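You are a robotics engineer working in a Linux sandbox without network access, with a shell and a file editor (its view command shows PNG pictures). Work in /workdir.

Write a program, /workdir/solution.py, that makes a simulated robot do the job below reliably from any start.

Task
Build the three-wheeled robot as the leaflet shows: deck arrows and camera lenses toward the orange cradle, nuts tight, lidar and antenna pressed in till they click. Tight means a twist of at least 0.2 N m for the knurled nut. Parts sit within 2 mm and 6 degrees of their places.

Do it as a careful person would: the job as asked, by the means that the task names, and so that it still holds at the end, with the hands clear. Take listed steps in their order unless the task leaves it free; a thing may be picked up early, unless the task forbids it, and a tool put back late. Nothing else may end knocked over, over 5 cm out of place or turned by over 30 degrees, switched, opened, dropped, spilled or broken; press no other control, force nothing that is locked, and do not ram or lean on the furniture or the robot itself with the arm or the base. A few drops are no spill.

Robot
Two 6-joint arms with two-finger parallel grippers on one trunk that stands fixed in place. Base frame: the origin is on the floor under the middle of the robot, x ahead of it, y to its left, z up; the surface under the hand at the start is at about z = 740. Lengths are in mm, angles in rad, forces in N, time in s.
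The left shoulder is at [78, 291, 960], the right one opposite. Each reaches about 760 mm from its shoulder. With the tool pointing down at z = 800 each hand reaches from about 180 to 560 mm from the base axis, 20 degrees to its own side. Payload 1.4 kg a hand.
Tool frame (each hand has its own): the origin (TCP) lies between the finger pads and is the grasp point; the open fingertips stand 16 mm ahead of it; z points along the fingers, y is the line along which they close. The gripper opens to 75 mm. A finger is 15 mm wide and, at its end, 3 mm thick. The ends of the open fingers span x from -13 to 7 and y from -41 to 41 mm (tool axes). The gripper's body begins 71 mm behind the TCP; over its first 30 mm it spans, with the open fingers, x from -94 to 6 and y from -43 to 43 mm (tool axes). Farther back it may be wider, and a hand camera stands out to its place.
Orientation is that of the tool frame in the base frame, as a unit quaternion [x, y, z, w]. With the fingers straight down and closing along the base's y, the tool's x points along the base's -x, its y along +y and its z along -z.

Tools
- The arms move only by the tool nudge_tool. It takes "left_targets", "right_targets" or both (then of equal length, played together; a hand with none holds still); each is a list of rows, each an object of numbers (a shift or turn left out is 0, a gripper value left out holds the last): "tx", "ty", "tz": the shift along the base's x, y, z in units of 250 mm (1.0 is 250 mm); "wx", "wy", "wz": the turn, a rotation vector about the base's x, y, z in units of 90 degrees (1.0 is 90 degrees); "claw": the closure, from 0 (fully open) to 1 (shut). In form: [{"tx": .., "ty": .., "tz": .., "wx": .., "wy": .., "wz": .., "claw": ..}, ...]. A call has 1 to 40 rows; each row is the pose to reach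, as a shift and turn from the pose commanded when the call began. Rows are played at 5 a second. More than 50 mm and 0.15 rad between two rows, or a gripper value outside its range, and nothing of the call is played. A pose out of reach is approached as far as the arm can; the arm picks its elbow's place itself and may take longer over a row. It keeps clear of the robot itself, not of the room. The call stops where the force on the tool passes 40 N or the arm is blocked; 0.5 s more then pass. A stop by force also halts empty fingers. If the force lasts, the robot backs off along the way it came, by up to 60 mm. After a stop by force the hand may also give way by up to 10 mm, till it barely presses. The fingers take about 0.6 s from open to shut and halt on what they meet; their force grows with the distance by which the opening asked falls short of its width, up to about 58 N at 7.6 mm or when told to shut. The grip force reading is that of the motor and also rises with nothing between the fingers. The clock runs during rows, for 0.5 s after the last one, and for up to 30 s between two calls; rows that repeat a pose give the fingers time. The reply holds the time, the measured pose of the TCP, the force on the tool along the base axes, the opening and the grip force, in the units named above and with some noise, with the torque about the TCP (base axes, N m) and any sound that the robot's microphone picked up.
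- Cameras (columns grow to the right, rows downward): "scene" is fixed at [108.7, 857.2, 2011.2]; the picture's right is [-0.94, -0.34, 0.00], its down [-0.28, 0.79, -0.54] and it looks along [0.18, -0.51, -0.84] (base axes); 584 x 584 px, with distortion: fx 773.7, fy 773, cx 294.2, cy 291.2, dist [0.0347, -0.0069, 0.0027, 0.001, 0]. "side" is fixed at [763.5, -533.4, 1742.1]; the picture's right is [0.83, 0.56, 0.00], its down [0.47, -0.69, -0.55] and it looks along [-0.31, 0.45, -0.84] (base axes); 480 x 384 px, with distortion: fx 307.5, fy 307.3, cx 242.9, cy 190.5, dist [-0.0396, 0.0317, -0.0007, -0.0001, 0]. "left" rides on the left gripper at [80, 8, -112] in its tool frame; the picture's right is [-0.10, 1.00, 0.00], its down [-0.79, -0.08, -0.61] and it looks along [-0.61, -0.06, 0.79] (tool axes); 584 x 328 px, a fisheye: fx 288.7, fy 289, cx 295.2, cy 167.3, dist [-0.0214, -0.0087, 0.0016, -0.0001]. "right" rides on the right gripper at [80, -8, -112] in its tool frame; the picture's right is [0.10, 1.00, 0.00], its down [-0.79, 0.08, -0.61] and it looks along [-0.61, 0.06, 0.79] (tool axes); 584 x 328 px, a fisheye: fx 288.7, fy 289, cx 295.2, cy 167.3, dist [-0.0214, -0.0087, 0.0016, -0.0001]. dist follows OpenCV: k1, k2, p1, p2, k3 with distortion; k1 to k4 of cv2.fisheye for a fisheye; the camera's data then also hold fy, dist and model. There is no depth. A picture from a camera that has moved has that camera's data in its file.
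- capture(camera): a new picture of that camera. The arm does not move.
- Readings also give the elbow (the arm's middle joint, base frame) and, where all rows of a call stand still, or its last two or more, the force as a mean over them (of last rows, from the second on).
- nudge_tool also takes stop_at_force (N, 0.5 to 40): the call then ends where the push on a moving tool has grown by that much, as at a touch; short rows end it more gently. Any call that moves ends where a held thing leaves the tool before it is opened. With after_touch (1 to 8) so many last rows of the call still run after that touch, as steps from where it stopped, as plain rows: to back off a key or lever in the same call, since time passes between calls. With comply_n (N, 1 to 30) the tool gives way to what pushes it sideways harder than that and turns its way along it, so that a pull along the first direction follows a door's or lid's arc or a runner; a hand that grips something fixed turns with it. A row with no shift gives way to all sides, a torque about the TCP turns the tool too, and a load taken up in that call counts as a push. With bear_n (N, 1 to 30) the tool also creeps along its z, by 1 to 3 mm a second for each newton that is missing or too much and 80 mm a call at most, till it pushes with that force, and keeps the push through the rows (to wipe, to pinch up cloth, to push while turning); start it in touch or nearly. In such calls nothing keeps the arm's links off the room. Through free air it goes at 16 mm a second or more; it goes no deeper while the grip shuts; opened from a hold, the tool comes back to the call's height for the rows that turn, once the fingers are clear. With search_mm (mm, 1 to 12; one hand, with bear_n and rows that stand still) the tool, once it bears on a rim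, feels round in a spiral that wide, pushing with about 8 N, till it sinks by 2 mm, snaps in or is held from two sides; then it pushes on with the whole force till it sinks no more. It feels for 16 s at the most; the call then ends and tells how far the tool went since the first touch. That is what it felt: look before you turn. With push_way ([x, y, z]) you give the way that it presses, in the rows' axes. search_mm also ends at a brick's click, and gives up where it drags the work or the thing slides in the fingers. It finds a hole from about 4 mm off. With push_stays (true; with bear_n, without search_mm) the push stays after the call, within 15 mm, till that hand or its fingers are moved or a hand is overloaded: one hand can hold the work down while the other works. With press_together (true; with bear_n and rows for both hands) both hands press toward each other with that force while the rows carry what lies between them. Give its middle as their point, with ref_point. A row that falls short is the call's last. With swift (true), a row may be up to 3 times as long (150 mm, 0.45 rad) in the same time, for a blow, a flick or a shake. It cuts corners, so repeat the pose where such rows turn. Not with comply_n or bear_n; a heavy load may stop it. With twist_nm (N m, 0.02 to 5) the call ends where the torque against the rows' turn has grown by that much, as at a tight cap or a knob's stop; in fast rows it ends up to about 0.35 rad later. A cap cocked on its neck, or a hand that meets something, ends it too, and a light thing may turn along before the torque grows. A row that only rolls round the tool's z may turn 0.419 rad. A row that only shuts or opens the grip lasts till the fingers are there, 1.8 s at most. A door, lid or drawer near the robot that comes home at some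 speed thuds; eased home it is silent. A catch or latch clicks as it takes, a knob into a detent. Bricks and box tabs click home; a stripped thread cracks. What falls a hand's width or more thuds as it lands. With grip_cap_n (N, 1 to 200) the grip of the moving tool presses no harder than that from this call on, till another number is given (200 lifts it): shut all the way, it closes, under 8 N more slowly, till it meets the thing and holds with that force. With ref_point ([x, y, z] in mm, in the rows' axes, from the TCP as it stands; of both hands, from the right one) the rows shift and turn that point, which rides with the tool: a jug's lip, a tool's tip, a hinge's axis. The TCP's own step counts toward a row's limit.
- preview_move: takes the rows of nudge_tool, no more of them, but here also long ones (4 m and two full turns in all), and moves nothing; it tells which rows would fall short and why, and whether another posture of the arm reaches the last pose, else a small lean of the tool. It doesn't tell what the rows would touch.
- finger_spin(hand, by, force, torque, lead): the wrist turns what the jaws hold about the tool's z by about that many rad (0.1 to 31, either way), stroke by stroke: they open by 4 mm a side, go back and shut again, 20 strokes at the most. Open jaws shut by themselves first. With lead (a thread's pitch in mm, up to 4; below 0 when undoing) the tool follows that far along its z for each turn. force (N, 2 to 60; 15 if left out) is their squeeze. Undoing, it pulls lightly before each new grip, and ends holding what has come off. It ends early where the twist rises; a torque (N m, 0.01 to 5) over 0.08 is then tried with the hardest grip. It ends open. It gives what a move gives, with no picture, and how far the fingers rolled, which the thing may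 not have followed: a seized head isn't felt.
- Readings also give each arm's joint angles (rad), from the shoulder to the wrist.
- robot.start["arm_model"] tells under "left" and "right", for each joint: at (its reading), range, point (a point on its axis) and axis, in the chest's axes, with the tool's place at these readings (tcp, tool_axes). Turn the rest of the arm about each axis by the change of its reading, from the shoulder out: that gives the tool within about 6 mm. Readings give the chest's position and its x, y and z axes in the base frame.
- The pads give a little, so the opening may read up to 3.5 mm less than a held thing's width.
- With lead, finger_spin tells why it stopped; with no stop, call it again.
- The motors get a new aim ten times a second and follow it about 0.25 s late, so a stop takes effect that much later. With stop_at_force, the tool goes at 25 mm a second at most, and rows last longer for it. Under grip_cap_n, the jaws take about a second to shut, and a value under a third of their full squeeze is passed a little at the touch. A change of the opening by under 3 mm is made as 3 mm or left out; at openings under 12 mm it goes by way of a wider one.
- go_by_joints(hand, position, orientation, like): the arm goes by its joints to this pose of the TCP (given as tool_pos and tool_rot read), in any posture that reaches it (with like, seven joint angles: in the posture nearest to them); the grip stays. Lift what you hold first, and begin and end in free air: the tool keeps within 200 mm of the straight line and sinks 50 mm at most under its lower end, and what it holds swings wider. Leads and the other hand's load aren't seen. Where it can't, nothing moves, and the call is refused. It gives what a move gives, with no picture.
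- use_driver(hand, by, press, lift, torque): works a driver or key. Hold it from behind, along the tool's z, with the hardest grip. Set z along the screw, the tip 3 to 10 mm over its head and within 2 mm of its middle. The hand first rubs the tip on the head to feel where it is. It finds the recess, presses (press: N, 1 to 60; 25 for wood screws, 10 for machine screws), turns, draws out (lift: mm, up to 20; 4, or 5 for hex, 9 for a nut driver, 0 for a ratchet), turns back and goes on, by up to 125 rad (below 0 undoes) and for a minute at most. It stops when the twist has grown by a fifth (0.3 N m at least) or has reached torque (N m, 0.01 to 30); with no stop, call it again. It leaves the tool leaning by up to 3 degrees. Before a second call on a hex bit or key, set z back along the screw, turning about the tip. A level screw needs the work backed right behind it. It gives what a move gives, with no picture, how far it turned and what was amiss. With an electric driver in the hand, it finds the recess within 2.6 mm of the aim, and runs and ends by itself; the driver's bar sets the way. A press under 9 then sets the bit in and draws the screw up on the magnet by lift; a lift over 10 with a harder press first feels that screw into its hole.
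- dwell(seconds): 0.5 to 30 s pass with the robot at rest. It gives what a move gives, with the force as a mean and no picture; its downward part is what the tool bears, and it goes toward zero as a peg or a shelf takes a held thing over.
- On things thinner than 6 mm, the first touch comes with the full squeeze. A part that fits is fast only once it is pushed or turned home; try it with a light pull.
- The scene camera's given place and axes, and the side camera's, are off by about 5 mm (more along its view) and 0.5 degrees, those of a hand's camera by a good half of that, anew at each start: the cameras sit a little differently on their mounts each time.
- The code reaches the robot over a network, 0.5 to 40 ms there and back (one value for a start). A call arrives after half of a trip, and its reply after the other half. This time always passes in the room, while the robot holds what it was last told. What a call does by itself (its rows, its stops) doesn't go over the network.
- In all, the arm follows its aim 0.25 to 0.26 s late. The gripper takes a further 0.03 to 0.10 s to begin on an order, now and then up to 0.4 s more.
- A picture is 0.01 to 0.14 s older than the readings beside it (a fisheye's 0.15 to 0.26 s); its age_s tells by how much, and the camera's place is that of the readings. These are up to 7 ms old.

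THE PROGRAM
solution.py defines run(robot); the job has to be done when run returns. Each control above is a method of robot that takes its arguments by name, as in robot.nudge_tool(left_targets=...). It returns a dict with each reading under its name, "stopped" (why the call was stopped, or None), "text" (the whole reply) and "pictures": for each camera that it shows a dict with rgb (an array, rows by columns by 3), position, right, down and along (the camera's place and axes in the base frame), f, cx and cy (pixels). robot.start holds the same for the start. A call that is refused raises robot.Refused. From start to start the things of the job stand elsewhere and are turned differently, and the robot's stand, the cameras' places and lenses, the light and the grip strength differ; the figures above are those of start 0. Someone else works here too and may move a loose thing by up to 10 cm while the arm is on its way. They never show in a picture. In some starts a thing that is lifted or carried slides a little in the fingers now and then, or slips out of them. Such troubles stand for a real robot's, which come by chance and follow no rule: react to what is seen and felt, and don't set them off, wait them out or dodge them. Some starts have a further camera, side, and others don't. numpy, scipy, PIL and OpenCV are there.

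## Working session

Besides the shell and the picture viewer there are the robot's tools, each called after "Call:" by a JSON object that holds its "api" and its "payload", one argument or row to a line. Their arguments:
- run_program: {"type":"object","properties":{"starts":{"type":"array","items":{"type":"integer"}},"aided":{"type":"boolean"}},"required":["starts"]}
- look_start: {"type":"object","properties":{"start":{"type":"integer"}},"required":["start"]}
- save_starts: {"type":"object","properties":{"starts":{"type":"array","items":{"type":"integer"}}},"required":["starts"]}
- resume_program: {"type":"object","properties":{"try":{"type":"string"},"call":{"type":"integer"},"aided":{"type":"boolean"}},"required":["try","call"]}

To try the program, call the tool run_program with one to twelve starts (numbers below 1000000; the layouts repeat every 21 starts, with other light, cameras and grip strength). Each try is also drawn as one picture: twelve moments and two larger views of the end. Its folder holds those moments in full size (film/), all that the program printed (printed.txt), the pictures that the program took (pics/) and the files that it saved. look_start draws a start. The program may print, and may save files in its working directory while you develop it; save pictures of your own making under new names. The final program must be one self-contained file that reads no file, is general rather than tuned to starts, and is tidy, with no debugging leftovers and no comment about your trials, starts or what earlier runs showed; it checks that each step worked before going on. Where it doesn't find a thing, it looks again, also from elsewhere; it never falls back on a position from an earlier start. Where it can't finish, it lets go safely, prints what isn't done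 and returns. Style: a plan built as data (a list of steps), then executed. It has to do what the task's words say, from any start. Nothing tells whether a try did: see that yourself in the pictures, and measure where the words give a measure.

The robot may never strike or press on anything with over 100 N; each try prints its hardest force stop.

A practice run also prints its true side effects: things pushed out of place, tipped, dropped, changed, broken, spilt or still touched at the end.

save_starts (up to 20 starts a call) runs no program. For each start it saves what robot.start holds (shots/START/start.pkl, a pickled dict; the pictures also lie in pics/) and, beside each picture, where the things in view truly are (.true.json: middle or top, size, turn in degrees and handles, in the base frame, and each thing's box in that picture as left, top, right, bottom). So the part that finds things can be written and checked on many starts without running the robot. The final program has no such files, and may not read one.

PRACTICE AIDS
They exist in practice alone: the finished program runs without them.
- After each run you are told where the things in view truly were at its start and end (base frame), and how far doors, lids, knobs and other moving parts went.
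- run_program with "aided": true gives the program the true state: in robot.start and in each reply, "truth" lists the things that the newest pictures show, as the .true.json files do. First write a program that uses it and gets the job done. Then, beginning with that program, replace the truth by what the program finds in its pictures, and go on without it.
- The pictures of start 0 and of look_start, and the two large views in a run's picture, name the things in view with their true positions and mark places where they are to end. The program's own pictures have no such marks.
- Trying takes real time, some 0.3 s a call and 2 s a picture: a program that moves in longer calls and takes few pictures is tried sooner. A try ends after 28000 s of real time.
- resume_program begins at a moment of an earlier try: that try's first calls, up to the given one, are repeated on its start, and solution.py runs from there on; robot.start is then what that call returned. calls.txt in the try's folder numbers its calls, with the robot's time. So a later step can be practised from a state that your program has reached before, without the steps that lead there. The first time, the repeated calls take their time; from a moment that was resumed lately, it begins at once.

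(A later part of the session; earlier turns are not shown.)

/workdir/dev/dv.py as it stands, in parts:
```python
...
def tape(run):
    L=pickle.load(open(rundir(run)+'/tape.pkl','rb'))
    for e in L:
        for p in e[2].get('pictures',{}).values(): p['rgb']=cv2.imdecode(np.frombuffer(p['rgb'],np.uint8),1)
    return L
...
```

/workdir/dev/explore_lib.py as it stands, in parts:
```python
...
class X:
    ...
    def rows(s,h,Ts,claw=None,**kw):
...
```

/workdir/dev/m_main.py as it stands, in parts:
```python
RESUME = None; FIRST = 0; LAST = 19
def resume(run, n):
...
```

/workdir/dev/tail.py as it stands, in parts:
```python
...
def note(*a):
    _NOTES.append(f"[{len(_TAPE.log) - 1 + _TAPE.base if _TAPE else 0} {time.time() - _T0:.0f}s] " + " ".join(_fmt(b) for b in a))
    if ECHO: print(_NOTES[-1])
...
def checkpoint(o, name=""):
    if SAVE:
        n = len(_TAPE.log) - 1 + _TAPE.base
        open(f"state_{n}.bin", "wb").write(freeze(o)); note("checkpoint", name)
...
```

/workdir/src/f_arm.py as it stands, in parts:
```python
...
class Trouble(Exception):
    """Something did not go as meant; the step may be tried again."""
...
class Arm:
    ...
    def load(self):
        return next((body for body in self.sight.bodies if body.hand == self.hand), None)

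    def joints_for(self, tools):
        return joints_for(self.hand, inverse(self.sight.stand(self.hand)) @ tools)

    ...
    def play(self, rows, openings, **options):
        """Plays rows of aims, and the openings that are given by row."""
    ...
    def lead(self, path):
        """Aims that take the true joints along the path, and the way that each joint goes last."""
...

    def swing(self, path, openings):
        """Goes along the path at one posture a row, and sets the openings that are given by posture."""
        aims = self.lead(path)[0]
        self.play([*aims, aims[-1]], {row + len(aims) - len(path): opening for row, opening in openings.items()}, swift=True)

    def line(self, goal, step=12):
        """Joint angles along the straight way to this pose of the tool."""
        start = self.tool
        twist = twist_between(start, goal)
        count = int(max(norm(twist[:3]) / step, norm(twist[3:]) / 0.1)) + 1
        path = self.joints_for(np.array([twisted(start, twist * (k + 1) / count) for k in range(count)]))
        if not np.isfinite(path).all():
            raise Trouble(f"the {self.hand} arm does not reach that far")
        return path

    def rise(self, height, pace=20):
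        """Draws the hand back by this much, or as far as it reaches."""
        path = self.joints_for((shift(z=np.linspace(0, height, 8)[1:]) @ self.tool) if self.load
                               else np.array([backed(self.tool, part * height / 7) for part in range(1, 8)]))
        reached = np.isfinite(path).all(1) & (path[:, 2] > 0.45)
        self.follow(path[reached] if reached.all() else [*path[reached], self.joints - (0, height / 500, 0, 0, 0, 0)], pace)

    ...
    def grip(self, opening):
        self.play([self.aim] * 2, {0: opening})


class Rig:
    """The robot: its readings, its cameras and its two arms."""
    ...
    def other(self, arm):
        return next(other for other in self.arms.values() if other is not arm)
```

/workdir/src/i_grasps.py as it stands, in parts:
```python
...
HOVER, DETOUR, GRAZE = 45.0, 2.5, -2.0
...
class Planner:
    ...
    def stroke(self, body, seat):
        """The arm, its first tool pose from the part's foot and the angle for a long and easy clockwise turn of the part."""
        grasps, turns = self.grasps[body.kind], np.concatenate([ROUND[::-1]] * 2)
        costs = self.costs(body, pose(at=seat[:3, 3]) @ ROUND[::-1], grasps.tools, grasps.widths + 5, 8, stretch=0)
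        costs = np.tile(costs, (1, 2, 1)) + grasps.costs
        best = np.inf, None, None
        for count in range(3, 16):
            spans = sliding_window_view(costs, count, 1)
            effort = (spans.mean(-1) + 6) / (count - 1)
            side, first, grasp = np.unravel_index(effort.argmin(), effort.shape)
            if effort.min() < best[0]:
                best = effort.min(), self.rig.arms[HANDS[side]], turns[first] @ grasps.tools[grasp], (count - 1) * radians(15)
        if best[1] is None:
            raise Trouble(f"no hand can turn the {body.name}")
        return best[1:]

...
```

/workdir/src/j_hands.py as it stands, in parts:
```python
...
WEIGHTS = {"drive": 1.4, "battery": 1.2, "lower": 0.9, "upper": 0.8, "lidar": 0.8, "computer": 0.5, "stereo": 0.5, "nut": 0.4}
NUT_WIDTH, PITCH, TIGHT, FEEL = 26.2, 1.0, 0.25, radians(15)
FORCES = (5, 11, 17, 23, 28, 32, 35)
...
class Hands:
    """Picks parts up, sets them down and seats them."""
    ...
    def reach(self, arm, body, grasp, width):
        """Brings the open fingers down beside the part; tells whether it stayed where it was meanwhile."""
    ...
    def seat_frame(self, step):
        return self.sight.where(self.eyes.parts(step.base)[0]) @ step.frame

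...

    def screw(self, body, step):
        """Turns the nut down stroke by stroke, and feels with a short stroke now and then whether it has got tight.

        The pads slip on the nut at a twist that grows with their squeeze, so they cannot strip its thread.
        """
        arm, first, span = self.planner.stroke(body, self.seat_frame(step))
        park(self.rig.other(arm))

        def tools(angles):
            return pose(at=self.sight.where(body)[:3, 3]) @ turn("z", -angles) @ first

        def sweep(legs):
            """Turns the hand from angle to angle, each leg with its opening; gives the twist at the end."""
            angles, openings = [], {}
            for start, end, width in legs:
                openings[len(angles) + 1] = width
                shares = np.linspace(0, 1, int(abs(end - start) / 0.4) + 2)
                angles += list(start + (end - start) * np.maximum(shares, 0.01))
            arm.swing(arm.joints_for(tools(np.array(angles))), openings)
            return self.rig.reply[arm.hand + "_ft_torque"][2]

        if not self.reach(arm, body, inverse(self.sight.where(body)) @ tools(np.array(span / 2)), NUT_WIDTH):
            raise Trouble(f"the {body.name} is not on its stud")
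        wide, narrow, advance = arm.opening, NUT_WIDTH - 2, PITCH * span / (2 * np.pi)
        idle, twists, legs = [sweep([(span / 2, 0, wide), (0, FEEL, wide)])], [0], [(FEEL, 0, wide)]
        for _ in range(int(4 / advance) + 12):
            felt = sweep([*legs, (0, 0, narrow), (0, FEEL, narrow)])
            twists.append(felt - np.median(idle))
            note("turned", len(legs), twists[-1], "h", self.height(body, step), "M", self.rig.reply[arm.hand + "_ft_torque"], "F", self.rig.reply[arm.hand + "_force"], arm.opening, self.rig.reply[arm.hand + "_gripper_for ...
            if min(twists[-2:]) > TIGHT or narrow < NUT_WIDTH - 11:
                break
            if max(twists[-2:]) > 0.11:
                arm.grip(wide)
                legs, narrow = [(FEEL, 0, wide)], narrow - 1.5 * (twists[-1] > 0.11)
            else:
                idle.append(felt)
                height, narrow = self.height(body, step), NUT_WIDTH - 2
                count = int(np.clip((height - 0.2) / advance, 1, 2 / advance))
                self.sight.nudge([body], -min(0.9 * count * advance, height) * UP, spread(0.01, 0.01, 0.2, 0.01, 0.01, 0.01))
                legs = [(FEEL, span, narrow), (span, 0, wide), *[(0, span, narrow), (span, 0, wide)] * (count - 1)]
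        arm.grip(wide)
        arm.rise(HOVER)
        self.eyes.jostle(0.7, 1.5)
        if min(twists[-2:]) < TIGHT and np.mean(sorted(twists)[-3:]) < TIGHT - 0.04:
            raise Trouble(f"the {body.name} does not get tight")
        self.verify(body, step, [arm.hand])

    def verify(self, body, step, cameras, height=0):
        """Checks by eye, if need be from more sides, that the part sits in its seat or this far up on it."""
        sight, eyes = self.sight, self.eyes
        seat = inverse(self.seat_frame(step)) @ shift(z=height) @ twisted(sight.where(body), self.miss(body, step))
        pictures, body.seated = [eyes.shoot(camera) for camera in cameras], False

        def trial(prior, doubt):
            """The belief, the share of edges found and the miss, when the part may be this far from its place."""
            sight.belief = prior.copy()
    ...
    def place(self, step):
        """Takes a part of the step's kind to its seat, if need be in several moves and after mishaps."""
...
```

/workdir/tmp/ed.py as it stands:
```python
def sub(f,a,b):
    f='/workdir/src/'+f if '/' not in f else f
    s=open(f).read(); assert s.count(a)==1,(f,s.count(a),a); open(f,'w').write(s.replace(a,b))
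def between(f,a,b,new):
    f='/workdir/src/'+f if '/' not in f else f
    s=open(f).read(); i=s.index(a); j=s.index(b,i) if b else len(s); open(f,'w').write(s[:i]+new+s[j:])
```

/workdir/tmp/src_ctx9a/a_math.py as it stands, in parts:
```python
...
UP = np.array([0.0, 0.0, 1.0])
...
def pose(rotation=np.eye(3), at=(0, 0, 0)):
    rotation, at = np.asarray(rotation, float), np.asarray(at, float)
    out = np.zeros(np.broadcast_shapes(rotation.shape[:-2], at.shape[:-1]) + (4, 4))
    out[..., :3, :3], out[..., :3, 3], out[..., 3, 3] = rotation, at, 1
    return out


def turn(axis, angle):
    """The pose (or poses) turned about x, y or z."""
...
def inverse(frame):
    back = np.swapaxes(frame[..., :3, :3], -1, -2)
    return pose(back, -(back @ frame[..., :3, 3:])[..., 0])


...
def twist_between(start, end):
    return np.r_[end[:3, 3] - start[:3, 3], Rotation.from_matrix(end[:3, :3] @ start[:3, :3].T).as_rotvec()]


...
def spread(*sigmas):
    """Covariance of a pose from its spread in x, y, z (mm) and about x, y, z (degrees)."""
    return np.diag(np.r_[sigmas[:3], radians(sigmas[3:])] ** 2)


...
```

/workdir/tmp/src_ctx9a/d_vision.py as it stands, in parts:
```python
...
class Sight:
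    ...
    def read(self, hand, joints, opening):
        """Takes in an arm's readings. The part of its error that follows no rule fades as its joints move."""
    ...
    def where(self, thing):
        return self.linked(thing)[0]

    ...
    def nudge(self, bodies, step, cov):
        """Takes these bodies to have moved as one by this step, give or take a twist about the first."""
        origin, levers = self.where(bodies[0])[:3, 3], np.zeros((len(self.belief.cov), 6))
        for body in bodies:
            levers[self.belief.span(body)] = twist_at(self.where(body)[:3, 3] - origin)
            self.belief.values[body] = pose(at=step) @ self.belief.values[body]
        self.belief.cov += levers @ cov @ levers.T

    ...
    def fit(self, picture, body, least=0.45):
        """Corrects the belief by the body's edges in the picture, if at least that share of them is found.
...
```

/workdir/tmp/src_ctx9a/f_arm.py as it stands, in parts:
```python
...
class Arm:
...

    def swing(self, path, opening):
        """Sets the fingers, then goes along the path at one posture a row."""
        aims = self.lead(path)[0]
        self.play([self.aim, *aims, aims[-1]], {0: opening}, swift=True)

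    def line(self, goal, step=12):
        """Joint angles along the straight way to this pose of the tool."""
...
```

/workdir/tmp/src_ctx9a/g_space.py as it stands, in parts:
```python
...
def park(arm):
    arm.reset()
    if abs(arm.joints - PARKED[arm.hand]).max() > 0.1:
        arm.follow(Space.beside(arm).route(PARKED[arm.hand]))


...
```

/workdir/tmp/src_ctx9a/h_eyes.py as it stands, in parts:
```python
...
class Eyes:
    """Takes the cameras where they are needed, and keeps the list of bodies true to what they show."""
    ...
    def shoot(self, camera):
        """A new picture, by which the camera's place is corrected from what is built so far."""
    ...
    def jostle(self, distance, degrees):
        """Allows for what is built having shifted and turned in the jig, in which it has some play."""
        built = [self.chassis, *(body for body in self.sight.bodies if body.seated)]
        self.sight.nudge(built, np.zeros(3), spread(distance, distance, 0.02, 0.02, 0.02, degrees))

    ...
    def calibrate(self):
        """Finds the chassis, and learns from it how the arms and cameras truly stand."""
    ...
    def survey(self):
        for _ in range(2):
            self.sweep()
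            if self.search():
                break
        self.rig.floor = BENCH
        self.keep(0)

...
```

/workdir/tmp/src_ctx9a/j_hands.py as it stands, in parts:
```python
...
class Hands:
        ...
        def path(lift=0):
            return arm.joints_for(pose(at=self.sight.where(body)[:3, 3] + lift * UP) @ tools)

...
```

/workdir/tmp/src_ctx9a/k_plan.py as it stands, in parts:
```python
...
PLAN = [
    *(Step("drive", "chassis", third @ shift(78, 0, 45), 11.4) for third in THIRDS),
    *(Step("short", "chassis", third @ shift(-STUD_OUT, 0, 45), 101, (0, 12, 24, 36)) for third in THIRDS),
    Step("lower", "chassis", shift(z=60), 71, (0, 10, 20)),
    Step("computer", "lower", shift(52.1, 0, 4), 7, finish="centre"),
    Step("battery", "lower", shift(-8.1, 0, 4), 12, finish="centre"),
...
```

```bash
cd /workdir; cp -r src tmp/src_ctx10a; cat > tmp/e1.py <<'E'
exec(open('/workdir/tmp/ed.py').read())
between('f_arm.py','    def swing(self','    def line(self','''    def swing(self, path, opening):
        """Sets the fingers and goes on from the path's first posture at one a row. It aims wide of the bends, which the arm cuts."""
        aims = self.lead([*(path[1:-1] - 0.55 * np.diff(path, 2, axis=0)), path[-1]])[0]
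        self.play([*aims, aims[-1]], {0: opening}, swift=True)

''')
sub('j_hands.py','NUT_WIDTH, PITCH, TIGHT, FEEL = 26.2, 1.0, 0.25, radians(15)','NUT_WIDTH, LEAD, TIGHT, BIT = 26.2, 1 / (2 * np.pi), 0.26, radians(18)')
between('j_hands.py','    def screw(self','    def verify(self','''    def screw(self, body, step):
        """Turns the nut down stroke by stroke with a light grip, near the end bit by bit, and tightens it once it bears."""
        arm, first, span = self.planner.stroke(body, self.seat_frame(step))
        angle, idle = span / 2, [0.08]

        def tools(angles):
            return pose(at=self.sight.where(body)[:3, 3]) @ turn("z", -np.array(angles)) @ first

        def swing(end, opening):
            """Turns the hand round the nut to this angle; gives the twist that is felt there."""
            nonlocal angle
            angles, angle = np.linspace(angle, end, int(abs(end - angle) / BIT + 1.8)), end
            arm.swing(arm.joints_for(tools(angles)), opening)
            note("  swing", np.degrees(end), "h", self.height(body, step), "M", self.rig.reply[arm.hand + "_ft_torque"], arm.opening, self.rig.reply[arm.hand + "_gripper_force"], "lag", np.degrees(arm.aim - arm.reading), "off", twist_between(tools(end), arm.tool)[:3] @ (turn("z", -end) @ pose(np.c_[np.cross(first[:3, 1], UP), first[:3, 1], UP]))[:3, :3])  #dbg
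            return self.rig.reply[arm.hand + "_ft_torque"][2]

        def probe(opening):
            """The twist after one short stroke. The soft arm and pads limit it, so that it cannot strip the thread."""
            arm.grip(wide)
            swing((span - BIT) / 2, wide)
            arm.grip(opening)
            return swing((span + BIT) / 2, opening)

        def tighten():
            """Tells whether the nut withstands the twist asked for, twice running, under a firmer and firmer grip."""
            empty, twists = probe(wide), [0]
            for squeeze in (4.5, 6, 8, 8, 8, 8):
                twists.append(probe(NUT_WIDTH - squeeze) - empty)
                note("tighten", twists[-1])  #dbg
                if min(twists[-2:]) > TIGHT or twists[-1] < 0.1:
                    break
            arm.grip(wide)
            return np.mean(sorted(twists)[-2:]) > TIGHT - 0.03 and twists[-1] > 0.2

        park(self.rig.other(arm))
        note("stroke", arm.hand, np.degrees(span), "lean", np.degrees(np.arccos(-first[2, 2])), (inverse(first) @ (0, 0, 11.65, 1))[:3], np.degrees(arm.joints_for(tools([0, span]))).round().tolist())  #dbg
        if not self.reach(arm, body, inverse(self.sight.where(body)) @ tools(angle), NUT_WIDTH):
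            raise Trouble(f"the {body.name} is not on its stud")
        wide, bears = arm.opening, self.height(body, step) < 0.7
        for count in range(int(8.5 / LEAD / span) + 4):
            if bears and tighten():
                break
            swing(0, wide)
            if count % 3 == 2:
                self.eyes.jostle(0.2, 0.4)
                self.sight.fit(self.eyes.shoot(arm.hand), body, 0.4)
                note("height", self.height(body, step))  #dbg
            bears = False
            while angle < span - 0.1 and not bears:
                height = self.height(body, step)
                turned = min(max((height - 0.6) / LEAD, 2 * BIT), span - angle)
                twist = swing(angle + turned, NUT_WIDTH - 2.4)
                self.sight.nudge([body], -0.9 * LEAD * turned * UP, spread(0.01, 0.01, 0.1, 0.01, 0.01, 0.01))
                idle += [twist] * (height > 1)
                bears = twist > np.median(idle) + 0.1 + 0.06 * (height > 2)
            bears |= self.height(body, step) < -0.9
        else:
            raise Trouble(f"the {body.name} does not get tight")
        arm.rise(HOVER)
        self.eyes.jostle(0.7, 1.5)
        self.verify(body, step, [arm.hand])

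''')
sub('i_grasps.py','''        costs = np.tile(costs, (1, 2, 1)) + grasps.costs
''','''        costs = np.tile(costs, (1, 2, 1)) + grasps.costs + np.where(grasps.tools[:, 2, 2] < -0.68, 0, 30)
''')
E
python tmp/e1.py; cat > dev/m_x6.py <<'E'
exec(open("/workdir/dev/m_main.py").read())
STEPS = (); MAX_MISHAPS = 1; TIME_CAP = 900
def dev_main(robot):
    if RESUME: eyes = resume(*RESUME)
    else:
        eyes = Eyes(Rig(robot)); eyes.calibrate(); eyes.survey(); checkpoint(eyes, "surveyed")
    hands = Hands(eyes)
    for k in STEPS:
        note("=== STEP", k); hands.place(PLAN[k]); checkpoint(eyes)
E
python dev/build.py dev/m_x6.py "STEPS=(13,14,15)" "RESUME=('031',61)"
```

```text
built 2623 lines
```

Call:
{"api": "resume_program", "payload": {
  "try": "031_start13",
  "call": 61,
  "aided": true
}}

```text
start 13: the program ran to its end; ended at 157 s after 45 calls; force stops 0; side effects: ov nut2 is still touched; picture: runs/032_start13/film.png
truly, at the start (base frame, mm): drive unit middle [391.0, 440.0, 771.0], turned 180.0 degrees; drive unit middle [391.0, 355.0, 771.0], turned 180.0 degrees; drive unit middle [377.0, 565.0, 761.0], turned -77.0 degrees; short spacer middle [362.0, 17.0, 755.0], turned -129.0 degrees; short spacer middle [353.0, -272.0, 761.0], turned -28.0 degrees; short spacer middle [598.0, -266.0, 755.0], turned -124.0 degrees; long spacer middle [342.0, -108.0, 771.0], turned -134.0 degrees; long spacer middle [679.0, -279.0, 765.0], turned -99.0 degrees; long spacer middle [309.0, -198.0, 765.0], turned 96.0 degrees; lower deck middle [570.0, 315.0, 760.0], turned -90.0 degrees; upper deck middle [570.0, -155.0, 761.0], turned -90.0 degrees; robot battery middle [478.0, 459.0, 755.0], turned -80.0 degrees; robot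 computer middle [721.0, 526.0, 751.0], turned 74.0 degrees; stereo camera middle [780.0, -293.0, 754.0], turned 65.0 degrees; knurled nut middle [406.0, -240.0, 748.0], turned 175.0 degrees; knurled nut middle [374.0, 180.0, 748.0], turned -59.0 degrees
truly, at the end (base frame, mm): drive unit middle [391.0, 440.0, 771.0], turned 180.0 degrees; drive unit middle [391.0, 355.0, 771.0], turned 180.0 degrees; drive unit middle [377.0, 565.0, 761.0], turned -77.0 degrees; short spacer middle [362.0, 17.0, 755.0], turned -129.0 degrees; short spacer middle [353.0, -272.0, 761.0], turned -28.0 degrees; short spacer middle [598.0, -266.0, 755.0], turned -124.0 degrees; long spacer middle [342.0, -108.0, 771.0], turned -134.0 degrees; long spacer middle [679.0, -279.0, 765.0], turned -99.0 degrees; long spacer middle [309.0, -198.0, 765.0], turned 96.0 degrees; lower deck middle [570.0, 315.0, 760.0], turned -90.0 degrees; upper deck middle [570.0, -155.0, 761.0], turned -90.0 degrees; robot battery middle [478.0, 459.0, 755.0], turned -80.0 degrees; robot computer middle [721.0, 526.0, 751.0], turned 74.0 degrees; stereo camera middle [780.0, -293.0, 754.0], turned 65.0 degrees; knurled nut middle [406.0, -240.0, 748.0], turned 175.0 degrees; knurled nut middle [592.0, 81.0, 872.0], turned 154.0 degrees
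^^^^^^^^^^^^^^^^^^^^^^
  File "solution.py", line 2468, in advance
    self.screw(body, step)
    ~~~~~~~~~~^^^^^^^^^^^^
  File "solution.py", line 2371, in screw
    idle += [twist] * (height > 1)
            ~~~~~~~~^~~~~~~~~~~~~~
TypeError: can't multiply sequence by non-int of type 'numpy.bool'

calls 45 pics 10 real 126s in calls 67s
```

```bash
cd /workdir; W=230 ./n 032 "see\|rub" | tail -22; python - <<'E'
exec(open('/workdir/tmp/ed.py').read())
sub('j_hands.py',"idle += [twist] * (height > 1)","idle += [twist] * int(height > 1)")
E
python dev/build.py dev/m_x6.py "STEPS=(13,14,15)" "RESUME=('031',61)"
```

```text
[97 116s] stroke left 105.00 lean 45.00 [-3.75 0. 4.25] ((-30.00 59.00 47.00 48.00 -37.00 -51.00) (-14.00 59.00 47.00 48.00 38.00 51.00))
[104 122s] pick miss [ 1.82 0.54 -0.48 0.09 0.29 -0.06] above 26.82 opening 42.20
[105 123s] swing 0.00 h 6.13 M (-0.05 0.04 -0.07) 42.10 0.10 lag [-0.54 1.76 -1.76 2.23 -1.5 -1.84] off [ 2.9 -1.63 0.53]
[106 126s] swing 105.00 h 6.13 M (0.02 0.09 0.08) 26.10 15.30 lag [ 0.28 0.84 -0.04 0.39 1.19 2.04] off [ 0.23 1.6 -0.39]
[106 126s] Traceback (most recent call last):
 File "solution.py", line 2605, in run
 try: dev_main(_TAPE)
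 ~~~~~~~~^^^^^^^
 File "solution.py", line 2620, in dev_main
 note("=== STEP", k); hands.place(PLAN[k]); checkpoint(eyes)
 ~~~~~~~~~~~^^^^^^^^^
 File "solution.py", line 2505, in place
 if self.advance(step, clicks, min(mishaps, 3)):
 ~~~~~~~~~~~~^^^^^^^^^^^^^^^^^^^^^^^^^^^^^^^
 File "solution.py", line 2468, in advance
 self.screw(body, step)
 ~~~~~~~~~~^^^^^^^^^^^^
 File "solution.py", line 2371, in screw
 idle += [twist] * (height > 1)
 ~~~~~~~~^~~~~~~~~~~~~~
TypeError: can't multiply sequence by non-int of type 'numpy.bool'

built 2623 lines
```

Call:
{"api": "resume_program", "payload": {
  "try": "031_start13",
  "call": 61,
  "aided": true
}}

```text
start 13: the program ran to its end; ended at 299 s after 132 calls; force stops 0; side effects: none; picture: runs/033_start13/film.png
truly, at the start (base frame, mm): drive unit middle [391.0, 440.0, 771.0], turned 180.0 degrees; drive unit middle [391.0, 355.0, 771.0], turned 180.0 degrees; drive unit middle [377.0, 565.0, 761.0], turned -77.0 degrees; short spacer middle [362.0, 17.0, 755.0], turned -129.0 degrees; short spacer middle [353.0, -272.0, 761.0], turned -28.0 degrees; short spacer middle [598.0, -266.0, 755.0], turned -124.0 degrees; long spacer middle [342.0, -108.0, 771.0], turned -134.0 degrees; long spacer middle [679.0, -279.0, 765.0], turned -99.0 degrees; long spacer middle [309.0, -198.0, 765.0], turned 96.0 degrees; lower deck middle [570.0, 315.0, 760.0], turned -90.0 degrees; upper deck middle [570.0, -155.0, 761.0], turned -90.0 degrees; robot battery middle [478.0, 459.0, 755.0], turned -80.0 degrees; robot computer middle [721.0, 526.0, 751.0], turned 74.0 degrees; stereo camera middle [780.0, -293.0, 754.0], turned 65.0 degrees; knurled nut middle [406.0, -240.0, 748.0], turned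 175.0 degrees; knurled nut middle [374.0, 180.0, 748.0], turned -59.0 degrees
truly, at the end (base frame, mm): drive unit middle [391.0, 440.0, 771.0], turned 180.0 degrees; drive unit middle [391.0, 355.0, 771.0], turned 180.0 degrees; drive unit middle [377.0, 565.0, 761.0], turned -77.0 degrees; short spacer middle [362.0, 17.0, 755.0], turned -129.0 degrees; short spacer middle [353.0, -272.0, 761.0], turned -28.0 degrees; short spacer middle [598.0, -266.0, 755.0], turned -124.0 degrees; long spacer middle [342.0, -108.0, 771.0], turned -134.0 degrees; long spacer middle [679.0, -279.0, 765.0], turned -99.0 degrees; long spacer middle [309.0, -198.0, 765.0], turned 96.0 degrees; lower deck middle [570.0, 315.0, 760.0], turned -90.0 degrees; upper deck middle [570.0, -155.0, 761.0], turned -90.0 degrees; robot battery middle [478.0, 459.0, 755.0], turned -80.0 degrees; robot computer middle [721.0, 526.0, 751.0], turned 74.0 degrees; stereo camera middle [780.0, -293.0, 754.0], turned 65.0 degrees; knurled nut middle [406.0, -240.0, 748.0], turned 175.0 degrees; knurled nut middle [591.0, 77.0, 867.0], turned -87.0 degrees
Trying again: the left arm was stopped: left hand out of reach, approached as far as the arm can.
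Trying again: the left arm was stopped: left hand out of reach, approached as far as the arm can.
n.py", line 2620, in dev_main
    note("=== STEP", k); hands.place(PLAN[k]); checkpoint(eyes)
                         ~~~~~~~~~~~^^^^^^^^^
  File "solution.py", line 2512, in place
    raise Trouble(f"the {KINDS[step.kind].name} could not be fitted")
<run_path>.Trouble: the nut could not be fitted

calls 132 pics 19 real 248s in calls 241s
```

```bash
cd /workdir; W=230 ./n 033 "see\|rub" | sed -n '/stroke/,$p' | head -110
```

```text
[97 63s] stroke left 105.00 lean 45.00 [-3.75 0. 4.25] ((-30.00 59.00 48.00 48.00 -37.00 -51.00) (-14.00 59.00 47.00 48.00 38.00 51.00))
[104 70s] pick miss [ 1.95 -0.36 -0.57 -0.03 0.39 0.08] above 26.73 opening 42.20
[105 71s] swing 0.00 h 6.09 M (-0.05 0.00 -0.06) 42.10 0.00 lag [-0.51 1.53 -1.45 1.96 -1.4 -2.06] off [ 1.65 -1.74 -1.04]
[106 74s] swing 105.00 h 6.09 M (0.01 0.13 0.11) 25.70 18.20 lag [ 0.48 1.37 -1.19 1.63 1.47 2.02] off [ 0.99 2.03 -1.61]
[107 77s] swing 0.00 h 5.83 M (-0.07 -0.01 -0.11) 41.70 0.00 lag [-0.43 1.24 -0.54 1.38 -1.48 -1.8 ] off [ 1.24 -3.69 0.05]
[108 80s] swing 105.00 h 5.83 M (0.03 -0.23 0.07) 25.70 19.20 lag [ 0.27 1.39 -0.91 1.15 1.47 2.02] off [-0.95 2.66 -0.45]
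[109 82s] swing 0.00 h 5.57 M (-0.05 0.03 -0.08) 41.70 0.10 lag [-0.45 2.06 -2.24 2.61 -1.54 -2.08] off [ 0.69 -2.3 -0.75]
[111 84s] height 5.38
[112 87s] swing 105.00 h 5.38 M (0.02 0.05 0.07) 26.10 20.00 lag [ 0.21 1.45 -0.66 0.09 1.58 2.39] off [-1.51 0.91 -0.44]
[113 89s] swing 0.00 h 5.11 M (-0.09 -0.01 -0.09) 42.10 0.10 lag [-0.52 1.97 -2.07 2.45 -1.74 -2.14] off [ 0.97 -2.42 -1.05]
[114 93s] swing 105.00 h 5.11 M (0.00 -0.22 0.09) 25.70 15.90 lag [ 0.29 1.13 -0.45 0.41 1.16 1.42] off [-0.9 1.3 -0.95]
[115 95s] swing 0.00 h 4.85 M (-0.03 -0.02 -0.03) 41.70 0.10 lag [-0.46 1.53 -1.23 1.92 -1.53 -1.96] off [ 1.18 -2.99 -0.96]
[116 99s] swing 105.00 h 4.85 M (0.07 -0.28 0.06) 25.70 19.20 lag [ 0.48 1.49 -1.16 1.4 1.55 1.98] off [ 0.57 1.66 -0.98]
[117 101s] swing 0.00 h 4.59 M (-0.05 -0.03 -0.06) 41.70 0.10 lag [-0.4 1.26 -0.62 1.47 -1.53 -1.97] off [ 0.86 -3.74 -0.07]
[119 103s] height 4.56
[120 107s] swing 105.00 h 4.56 M (0.05 -0.26 0.14) 25.70 15.40 lag [ 0.23 1.64 -1.41 1.08 1.58 2.05] off [-1.63 1.46 -1.26]
[121 110s] swing 0.00 h 4.30 M (-0.04 0.00 -0.06) 41.70 0.10 lag [-0.44 1.76 -1.83 2.24 -1.61 -2.03] off [ 0.51 -2.58 -1.84]
[122 114s] swing 105.00 h 4.30 M (0.13 -0.22 0.07) 26.10 19.90 lag [0.29 0.84 0. 0.22 1.32 1.69] off [-0.94 1.86 -1.65]
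[123 116s] swing 0.00 h 4.04 M (-0.07 -0.02 -0.06) 42.10 0.00 lag [-0.52 2.17 -2.52 2.88 -1.63 -2.35] off [ 1.2 -2.04 -1. ]
[124 119s] swing 105.00 h 4.04 M (0.01 -0.10 0.08) 26.10 19.70 lag [ 0.3 1.68 -1.48 1.39 1.17 1.91] off [-0.59 1.24 -0.27]
[125 121s] swing 0.00 h 3.77 M (0.00 -0.03 -0.09) 42.10 0.00 lag [-0.41 1.76 -1.61 1.86 -1.5 -2. ] off [ 0.16 -2.09 -0.7 ]
[127 123s] height 3.70
[128 126s] swing 105.00 h 3.70 M (0.04 0.03 0.11) 26.10 15.90 lag [ 0.2 1.79 -1.41 0.82 1.87 2.41] off [-2.64 1.1 -0.65]
[129 129s] swing 0.00 h 3.44 M (-0.03 0.03 -0.06) 41.70 0.10 lag [-0.52 1.37 -0.93 1.79 -1.62 -1.95] off [ 1.7 -3.25 -0.29]
[130 132s] swing 105.00 h 3.44 M (0.07 -0.21 0.10) 25.70 18.10 lag [ 0.41 0.91 -0.15 0.61 1.17 1.68] off [ 0.82 1.72 -1.21]
[131 135s] swing 0.00 h 3.18 M (-0.06 0.00 -0.08) 41.70 0.10 lag [-0.57 1.34 -0.76 1.63 -1.58 -2.01] off [ 2.2 -2.82 -0.45]
[132 138s] swing 105.00 h 3.18 M (0.09 -0.23 0.06) 25.70 18.50 lag [ 0.4 1.62 -1.5 1.68 1.11 1.97] off [ 0.67 1.01 -1.38]
[133 141s] swing 0.00 h 2.91 M (-0.06 0.01 -0.05) 41.70 0.10 lag [-0.35 1.95 -2.02 1.79 -1.41 -1.45] off [-0.93 -1.32 -1.42]
[135 143s] height 2.93
[136 147s] swing 105.00 h 2.93 M (0.08 -0.22 0.10) 25.70 19.10 lag [ 0.22 1.46 -0.97 0.93 1.04 1.84] off [-0.32 1.26 0. ]
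[137 149s] swing 0.00 h 2.67 M (-0.08 -0.01 -0.10) 41.70 0.10 lag [-0.54 1.92 -1.9 2.2 -1.6 -2.23] off [ 1.23 -1.69 -0.63]
[138 152s] swing 105.00 h 2.67 M (0.03 0.11 0.11) 25.70 18.20 lag [ 0.44 1.71 -1.72 1.85 1.28 2.2 ] off [ 0.72 1.05 -0.88]
[139 154s] swing 0.00 h 2.40 M (-0.05 -0.02 -0.08) 41.70 0.00 lag [-0.47 1.96 -2.29 2.09 -1.47 -1.57] off [-0.05 -0.72 -2.5 ]
[140 157s] swing 105.00 h 2.40 M (0.03 -0.03 0.08) 25.70 18.80 lag [ 0.47 1.92 -1.97 1.9 1.52 2.08] off [ 0.2 0.86 -0.84]
[141 160s] swing 0.00 h 2.14 M (-0.02 -0.01 -0.10) 41.70 0.00 lag [-0.55 1.36 -0.89 1.62 -1.58 -2.12] off [ 1.96 -2.64 -0.17]
[143 162s] height 2.19
[144 165s] swing 105.00 h 2.19 M (0.10 -0.22 0.09) 25.70 15.20 lag [0.29 0.83 0.15 0.28 1.22 1.99] off [ 0.4 1.91 -0.51]
[145 168s] swing 0.00 h 1.93 M (-0.08 -0.04 -0.04) 41.70 0.10 lag [-0.5 2.16 -2.35 2.37 -1.67 -2.03] off [ 0.32 -1.58 -0.73]
[146 171s] swing 105.00 h 1.93 M (0.01 0.09 0.08) 25.70 17.20 lag [ 0.43 1.65 -1.37 1.33 1.39 2.08] off [ 0.14 0.84 -0.31]
[147 173s] swing 0.00 h 1.67 M (-0.02 0.01 -0.03) 41.70 0.00 lag [-0.45 2.01 -2.08 1.42 -1.41 -1.16] off [-0.81 0.23 -1.61]
[148 176s] swing 105.00 h 1.67 M (0.00 0.09 0.13) 26.50 20.60 lag [ 0.32 1.05 -0.04 -0.14 1.67 2.07] off [-1.91 0.98 -0.75]
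[149 179s] swing 0.00 h 1.40 M (-0.04 -0.01 -0.04) 42.10 0.10 lag [-0.4 1.7 -1.81 2.46 -1.46 -2.36] off [ 0.89 -2.97 -1.75]
[151 180s] height 1.40
[152 185s] swing 105.00 h 1.40 M (0.07 0.09 0.10) 26.10 16.50 lag [ 0.3 1.3 -0.48 0.33 1.54 2.35] off [-1.02 0.94 -0.11]
[153 188s] swing 0.00 h 1.14 M (-0.08 -0.02 -0.08) 42.10 0.00 lag [-0.5 1.88 -2. 2.4 -1.56 -2.23] off [ 1.09 -2.12 -1.29]
[154 191s] swing 105.00 h 1.14 M (0.07 -0.24 0.11) 25.70 16.70 lag [ 0.28 1.31 -0.76 0.76 1.49 2.2 ] off [-1.42 1.62 -0.96]
[155 194s] swing 0.00 h 0.88 M (-0.04 0.00 -0.07) 41.70 0.10 lag [-0.59 1.81 -1.86 2.17 -1.68 -2.24] off [ 1.43 -1.36 -1.54]
[156 197s] swing 100.58 h 0.88 M (-0.01 0.08 0.11) 26.10 19.90 lag [ 0.32 1.72 -1.88 1.81 1.28 2.22] off [-0.71 0.92 -2.27]
[157 199s] swing 0.00 h 0.63 M (-0.06 -0.06 -0.08) 42.10 0.10 lag [-0.5 2.02 -2.2 2.5 -1.67 -2.26] off [ 0.88 -2.27 -0.22]
[159 201s] height 0.63
[160 203s] swing 36.00 h 0.63 M (0.06 0.04 0.14) 26.10 21.20 lag [ 0.48 -1.96 0.49 -1.52 1.37 1.69] off [-1.2 1.06 -0.18]
[161 205s] swing 72.00 h 0.54 M (-0.06 0.07 0.11) 26.10 20.30 lag [ 0.32 1.52 -1.38 0.87 1.53 1.78] off [-1.39 2.09 -1.09]
[162 208s] swing 105.00 h 0.45 M (0.04 0.14 0.14) 26.10 19.70 lag [ 0.37 1.49 -1.09 1.07 1.54 2.47] off [-0.71 1.08 -0.73]
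[163 210s] swing 0.00 h 0.37 M (-0.03 0.00 -0.03) 41.70 0.10 lag [-0.32 1.45 -1.07 2.06 -1.28 -2.01] off [ 1.08 -4.27 0.06]
[164 212s] swing 36.00 h 0.37 M (-0.09 0.04 0.10) 26.10 19.30 lag [ 0.34 -2.13 0.65 -1.22 1.43 2.11] off [ 0.56 2.22 -0.22]
[165 214s] swing 72.00 h 0.28 M (-0.12 0.03 0.13) 26.10 19.90 lag [ 0.25 1.81 -2.06 1.69 1.35 2.13] off [-1.48 2.03 -0.73]
[166 217s] swing 105.00 h 0.19 M (0.04 0.02 0.10) 25.70 19.40 lag [ 0.35 0.96 -0.01 0.02 1.55 2.19] off [-1.17 1.02 -1.11]
[167 219s] swing 0.00 h 0.10 M (-0.03 -0.04 -0.08) 41.70 0.00 lag [-0.49 1.81 -1.86 2.39 -1.67 -2.24] off [ 1.02 -2.7 -1.26]
[168 221s] swing 36.00 h 0.10 M (0.00 0.11 0.25) 25.70 14.60 lag [ 0.51 -2.11 0.77 -1.35 1.56 2.68] off [0.32 0.49 0.48]
[169 222s] TEXT (left hand out of reach, approached as far as the arm can: row 1 (row 1: the arm can't take that pose from this posture; short by 0.0 mm and 0.052 rad))
[169 222s] TROUBLE the left arm was stopped: left hand out of reach, approached as far as the arm can
[173 227s] stroke left 105.00 lean 45.00 [-3.75 0. 4.25] ((-30.00 59.00 48.00 47.00 -37.00 -51.00) (-14.00 60.00 48.00 47.00 38.00 51.00))
[181 236s] pick miss [ 2.98 -0.1 -0.14 0.02 0.33 0.26] above 26.68 opening 42.20
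[186 240s] swing 43.50 h 0.56 M (-0.01 -0.03 -0.07) 41.70 0.10 lag [-0.2 1.65 -1.43 1.16 -1.19 -1.1 ] off [-0.2 -3.3 1.28]
[188 242s] swing 61.50 h 0.56 M (0.02 -0.03 0.07) 41.70 0.00 lag [ 0.18 1.59 -1.31 0.99 1.52 1.65] off [-0.43 4.15 1.09]
[190 243s] swing 43.50 h 0.56 M (0.00 0.01 -0.08) 41.70 0.10 lag [-0.17 1.53 0.58 0.83 -1.7 -1.72] off [-2.33 -4.29 -1.49]
[192 247s] swing 61.50 h 0.56 M (0.05 0.08 0.35) 26.10 31.40 lag [ 0.66 1.35 -1.44 -1.25 1.85 2.76] off [-0.09 -0.67 -1.62]
[192 247s] tighten 0.28
[193 248s] TEXT (left hand out of reach, approached as far as the arm can: row 1 (row 1: the arm can't take that pose from this posture; short by 0.0 mm and 0.052 rad))
[193 248s] TROUBLE the left arm was stopped: left hand out of reach, approached as far as the arm can
[193 248s] Traceback (most recent call last):
 File "solution.py", line 2605, in run
 try: dev_main(_TAPE)
 ~~~~~~~~^^^^^^^
 File "solution.py", line 2620, in dev_main
 note("=== STEP", k); hands.place(PLAN[k]); checkpoint(eyes)
 ~~~~~~~~~~~^^^^^^^^^
 File "solution.py", line 2512, in place
 raise Trouble(f"the {KINDS[step.kind].name} could not be fitted")
<run_path>.Trouble: the nut could not be fitted
```

```bash
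cd /workdir; python - <<'E'
import pickle,glob,numpy as np,re
np.set_printoptions(precision=2,suppress=True,linewidth=200)
for d in sorted(glob.glob('runs/0[123]*')):
    try: log=pickle.load(open(d+'/tape.pkl','rb'))
    except Exception as e: continue
    for i,e in enumerate(log):
        name,kw,r=e[:3]
        t=r.get('text','')
        if 'out of reach' in t:
            l=[x for x in t.split('\n') if 'out of reach' in x][0]
            h=l.split()[0]; rows=kw.get(h+'_targets',[])
            print(d[5:],i,len(rows),kw.get('swift'),l[l.index('row'):][:130], '| prev swift',log[i-1][1].get('swift'), 'claw', [x.get('claw') for x in rows[:2]])
log=pickle.load(open(glob.glob('runs/033*')[0]+'/tape.pkl','rb'))
for i in (168,169,170,171,192,193):
    name,kw,r,dt=log[i-61]; print(i,name,r['t'],r['left_tool_pos'],np.degrees(r['left_joint angles']),r['left_ft_torque'],r['left_gripper_width'],kw if name!='nudge_tool' else kw['left_targets'][-1])
print(log[193-61][2]['text'])
E
```

```text
016_start14 69 15 None row 12 (row 12: the arm would meet the robot's body; short by 8.0 mm and 0.14 rad) | prev swift None claw [None, None]
019_start14 17 40 None row 10 (row 10: joint 4 at its end (1 is at the shoulder); short by 19.0 mm and 0.017 rad) | prev swift None claw [None, None]
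025_start14 204 3 None row 1 (row 1: the arm would meet the other arm; short by 8.0 mm and 0.017 rad) | prev swift None claw [None, None]
027_start11 137 20 None row 16 (row 16: the arm would meet the other arm; short by 17.0 mm and 0.017 rad) | prev swift None claw [None, None]
027_start11 141 3 None row 2 (row 2: the arm would meet the other arm; short by 5.0 mm and 0.0 rad) | prev swift None claw [None, None]
027_start11 363 4 None row 2 (row 2: the arm would meet the robot's body; short by 5.0 mm and 0.0 rad) | prev swift None claw [None, None]
027_start11 368 12 None row 10 (row 10: the arm would meet the robot's body; short by 24.0 mm and 0.105 rad) | prev swift None claw [None, None]
028_start16 85 5 None row 5 (row 5: the arm would meet the other arm; short by 4.0 mm and 0.0 rad) | prev swift None claw [None, None]
028_start16 87 11 None row 10 (row 10: joint 4 at its end (1 is at the shoulder); short by 7.0 mm and 0.0 rad) | prev swift None claw [None, None]
028_start16 89 11 None row 3 (row 3: joint 4 at its end (1 is at the shoulder); short by 11.0 mm and 0.0 rad) | prev swift None claw [None, None]
028_start16 91 11 None row 2 (row 2: joint 4 at its end (1 is at the shoulder); short by 12.0 mm and 0.017 rad) | prev swift None claw [None, None]
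028_start16 93 11 None row 3 (row 3: joint 4 at its end (1 is at the shoulder); short by 12.0 mm and 0.0 rad) | prev swift None claw [None, None]
028_start16 95 9 None row 2 (row 2: joint 4 at its end (1 is at the shoulder); short by 7.0 mm and 0.017 rad) | prev swift None claw [None, None]
028_start16 97 9 None row 2 (row 2: joint 4 at its end (1 is at the shoulder); short by 8.0 mm and 0.017 rad) | prev swift None claw [None, None]
028_start16 99 9 None row 2 (row 2: joint 4 at its end (1 is at the shoulder); short by 9.0 mm and 0.0 rad) | prev swift None claw [None, None]
028_start16 101 11 None row 2 (row 2: joint 4 at its end (1 is at the shoulder); short by 9.0 mm and 0.0 rad) | prev swift None claw [None, None]
028_start16 103 9 None row 2 (row 2: joint 4 at its end (1 is at the shoulder); short by 7.0 mm and 0.017 rad) | prev swift None claw [None, None]
028_start16 105 9 None row 2 (row 2: joint 4 at its end (1 is at the shoulder); short by 7.0 mm and 0.017 rad) | prev swift None claw [None, None]
028_start16 107 11 None row 2 (row 2: joint 4 at its end (1 is at the shoulder); short by 11.0 mm and 0.0 rad) | prev swift None claw [None, None]
028_start16 109 9 None row 2 (row 2: joint 4 at its end (1 is at the shoulder); short by 8.0 mm and 0.017 rad) | prev swift None claw [None, None]
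028_start16 111 11 None row 3 (row 3: joint 4 at its end (1 is at the shoulder); short by 11.0 mm and 0.0 rad) | prev swift None claw [None, None]
028_start16 113 9 None row 2 (row 2: joint 4 at its end (1 is at the shoulder); short by 8.0 mm and 0.017 rad) | prev swift None claw [None, None]
028_start16 115 9 None row 2 (row 2: joint 4 at its end (1 is at the shoulder); short by 7.0 mm and 0.017 rad) | prev swift None claw [None, None]
028_start16 117 9 None row 2 (row 2: joint 4 at its end (1 is at the shoulder); short by 8.0 mm and 0.017 rad) | prev swift None claw [None, None]
029_start16 743 13 True row 1 (row 1: the arm can't take that pose from this posture; short by 0.0 mm and 0.052 rad) | prev swift True claw [0.44399999999999995, None]
033_start13 108 2 None row 1 (row 1: the arm can't take that pose from this posture; short by 0.0 mm and 0.052 rad) | prev swift True claw [0.43866666666666665, None]
033_start13 132 2 None row 1 (row 1: the arm can't take that pose from this posture; short by 0.0 mm and 0.052 rad) | prev swift True claw [0.44399999999999995, None]
168 nudge_tool 265.3 [589.4, 81.0, 868.8] [ 25.21  43.72   0.    77.92  16.1  103.71  17.07] [0.0, 0.11, 0.25] 25.7 {'tx': 0.02566460148404667, 'ty': 0.029314963025928023, 'tz': 0.10546670724061914, 'wx': -0.025804427732764413, 'wy': -0.02883501096774354, 'wz': -0.41390114354160473}
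169 nudge_tool 266.4 [589.0, 80.0, 867.9] [ 25.21  43.77   0.    77.81  15.99 103.48  16.67] [-0.02, 0.01, -0.01] 41.7 {'tx': 0.0, 'ty': 0.0, 'tz': 0.0, 'wx': 0.0, 'wy': 0.0, 'wz': 0.0}
170 go_by_joints 267.1 [588.8, 79.6, 867.9] [ 25.32  43.77   0.    77.81  15.99 103.42  16.67] [-0.06, 0.04, -0.01] 41.7 {'hand': 'left', 'position': [589.0, 80.0, 867.9], 'orientation': [0.027, 0.927, -0.026, 0.374], 'like': [0.44, 0.764, 0.0, 1.358, 0.279, 1.806, 0.291]}
171 nudge_tool 268.1 [589.0, 79.2, 868.0] [ 25.32  43.77   0.    77.81  15.99 103.42  16.67] [0.03, -0.02, 0.01] 49.9 {'tx': 0.0, 'ty': 0.0, 'tz': 0.0, 'wx': 0.0, 'wy': 0.0, 'wz': 0.0}
192 nudge_tool 298.1 [588.8, 82.0, 866.4] [20.68 43.2   0.   79.53 13.81 82.79 -4.53] [0.05, 0.08, 0.35] 26.1 {'tx': 0.08772939802359406, 'ty': 0.004223787221303894, 'tz': 0.07908576400419315, 'wx': -0.028948612834757033, 'wy': -0.04617976340282737, 'wz': -0.2152866012221879}
193 nudge_tool 299.4 [587.9, 81.0, 866.5] [20.8  43.09  0.   79.58 13.92 82.68 -4.7 ] [-0.01, 0.01, -0.03] 42.1 {'tx': 0.0, 'ty': 0.0, 'tz': 0.0, 'wx': 0.0, 'wy': 0.0, 'wz': 0.0}
t: 299.4
left_tool_pos: [587.9, 81.0, 866.5]
left_tool_rot: [0.228, 0.899, -0.11, 0.357]
left_force: [0.5, -0.8, -0.5]
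left_mean force: [0.05, 0.03, -0.07]
left_ft_torque: [-0.01, 0.01, -0.03]
left_gripper_width: 42.1
left_gripper_force: 0.1
left_joint angles: [0.363, 0.752, 0.0, 1.389, 0.243, 1.443, -0.082]
left_elbow: [247.0, 229.1, 1153.0]
left hand out of reach, approached as far as the arm can: row 1 (row 1: the arm can't take that pose from this posture; short by 0.0 mm and 0.052 rad)
right_tool_pos: [318.2, -422.3, 1044.9]
right_tool_rot: [0.229, 0.948, -0.03, 0.219]
right_force: [-0.5, 0.0, -0.8]
right_mean force: [0.39, -0.21, 0.04]
right_ft_torque: [0.0, 0.01, 0.08]
right_gripper_width: 74.9
right_gripper_force: 0.0
right_joint angles: [-0.468, -0.164, 0.0, 1.735, 1.126, 1.531, 0.014]
right_elbow: [39.9, -290.0, 1220.0]
left joints allow a turn about the tool's z of: [1.92, -2.094]
chest position: [-0.1, -0.2, 960.1]
chest axes: [[1.0, 0.0, 0.0], [0.0, 1.0, 0.0], [0.0, 0.0, 1.0]]
```

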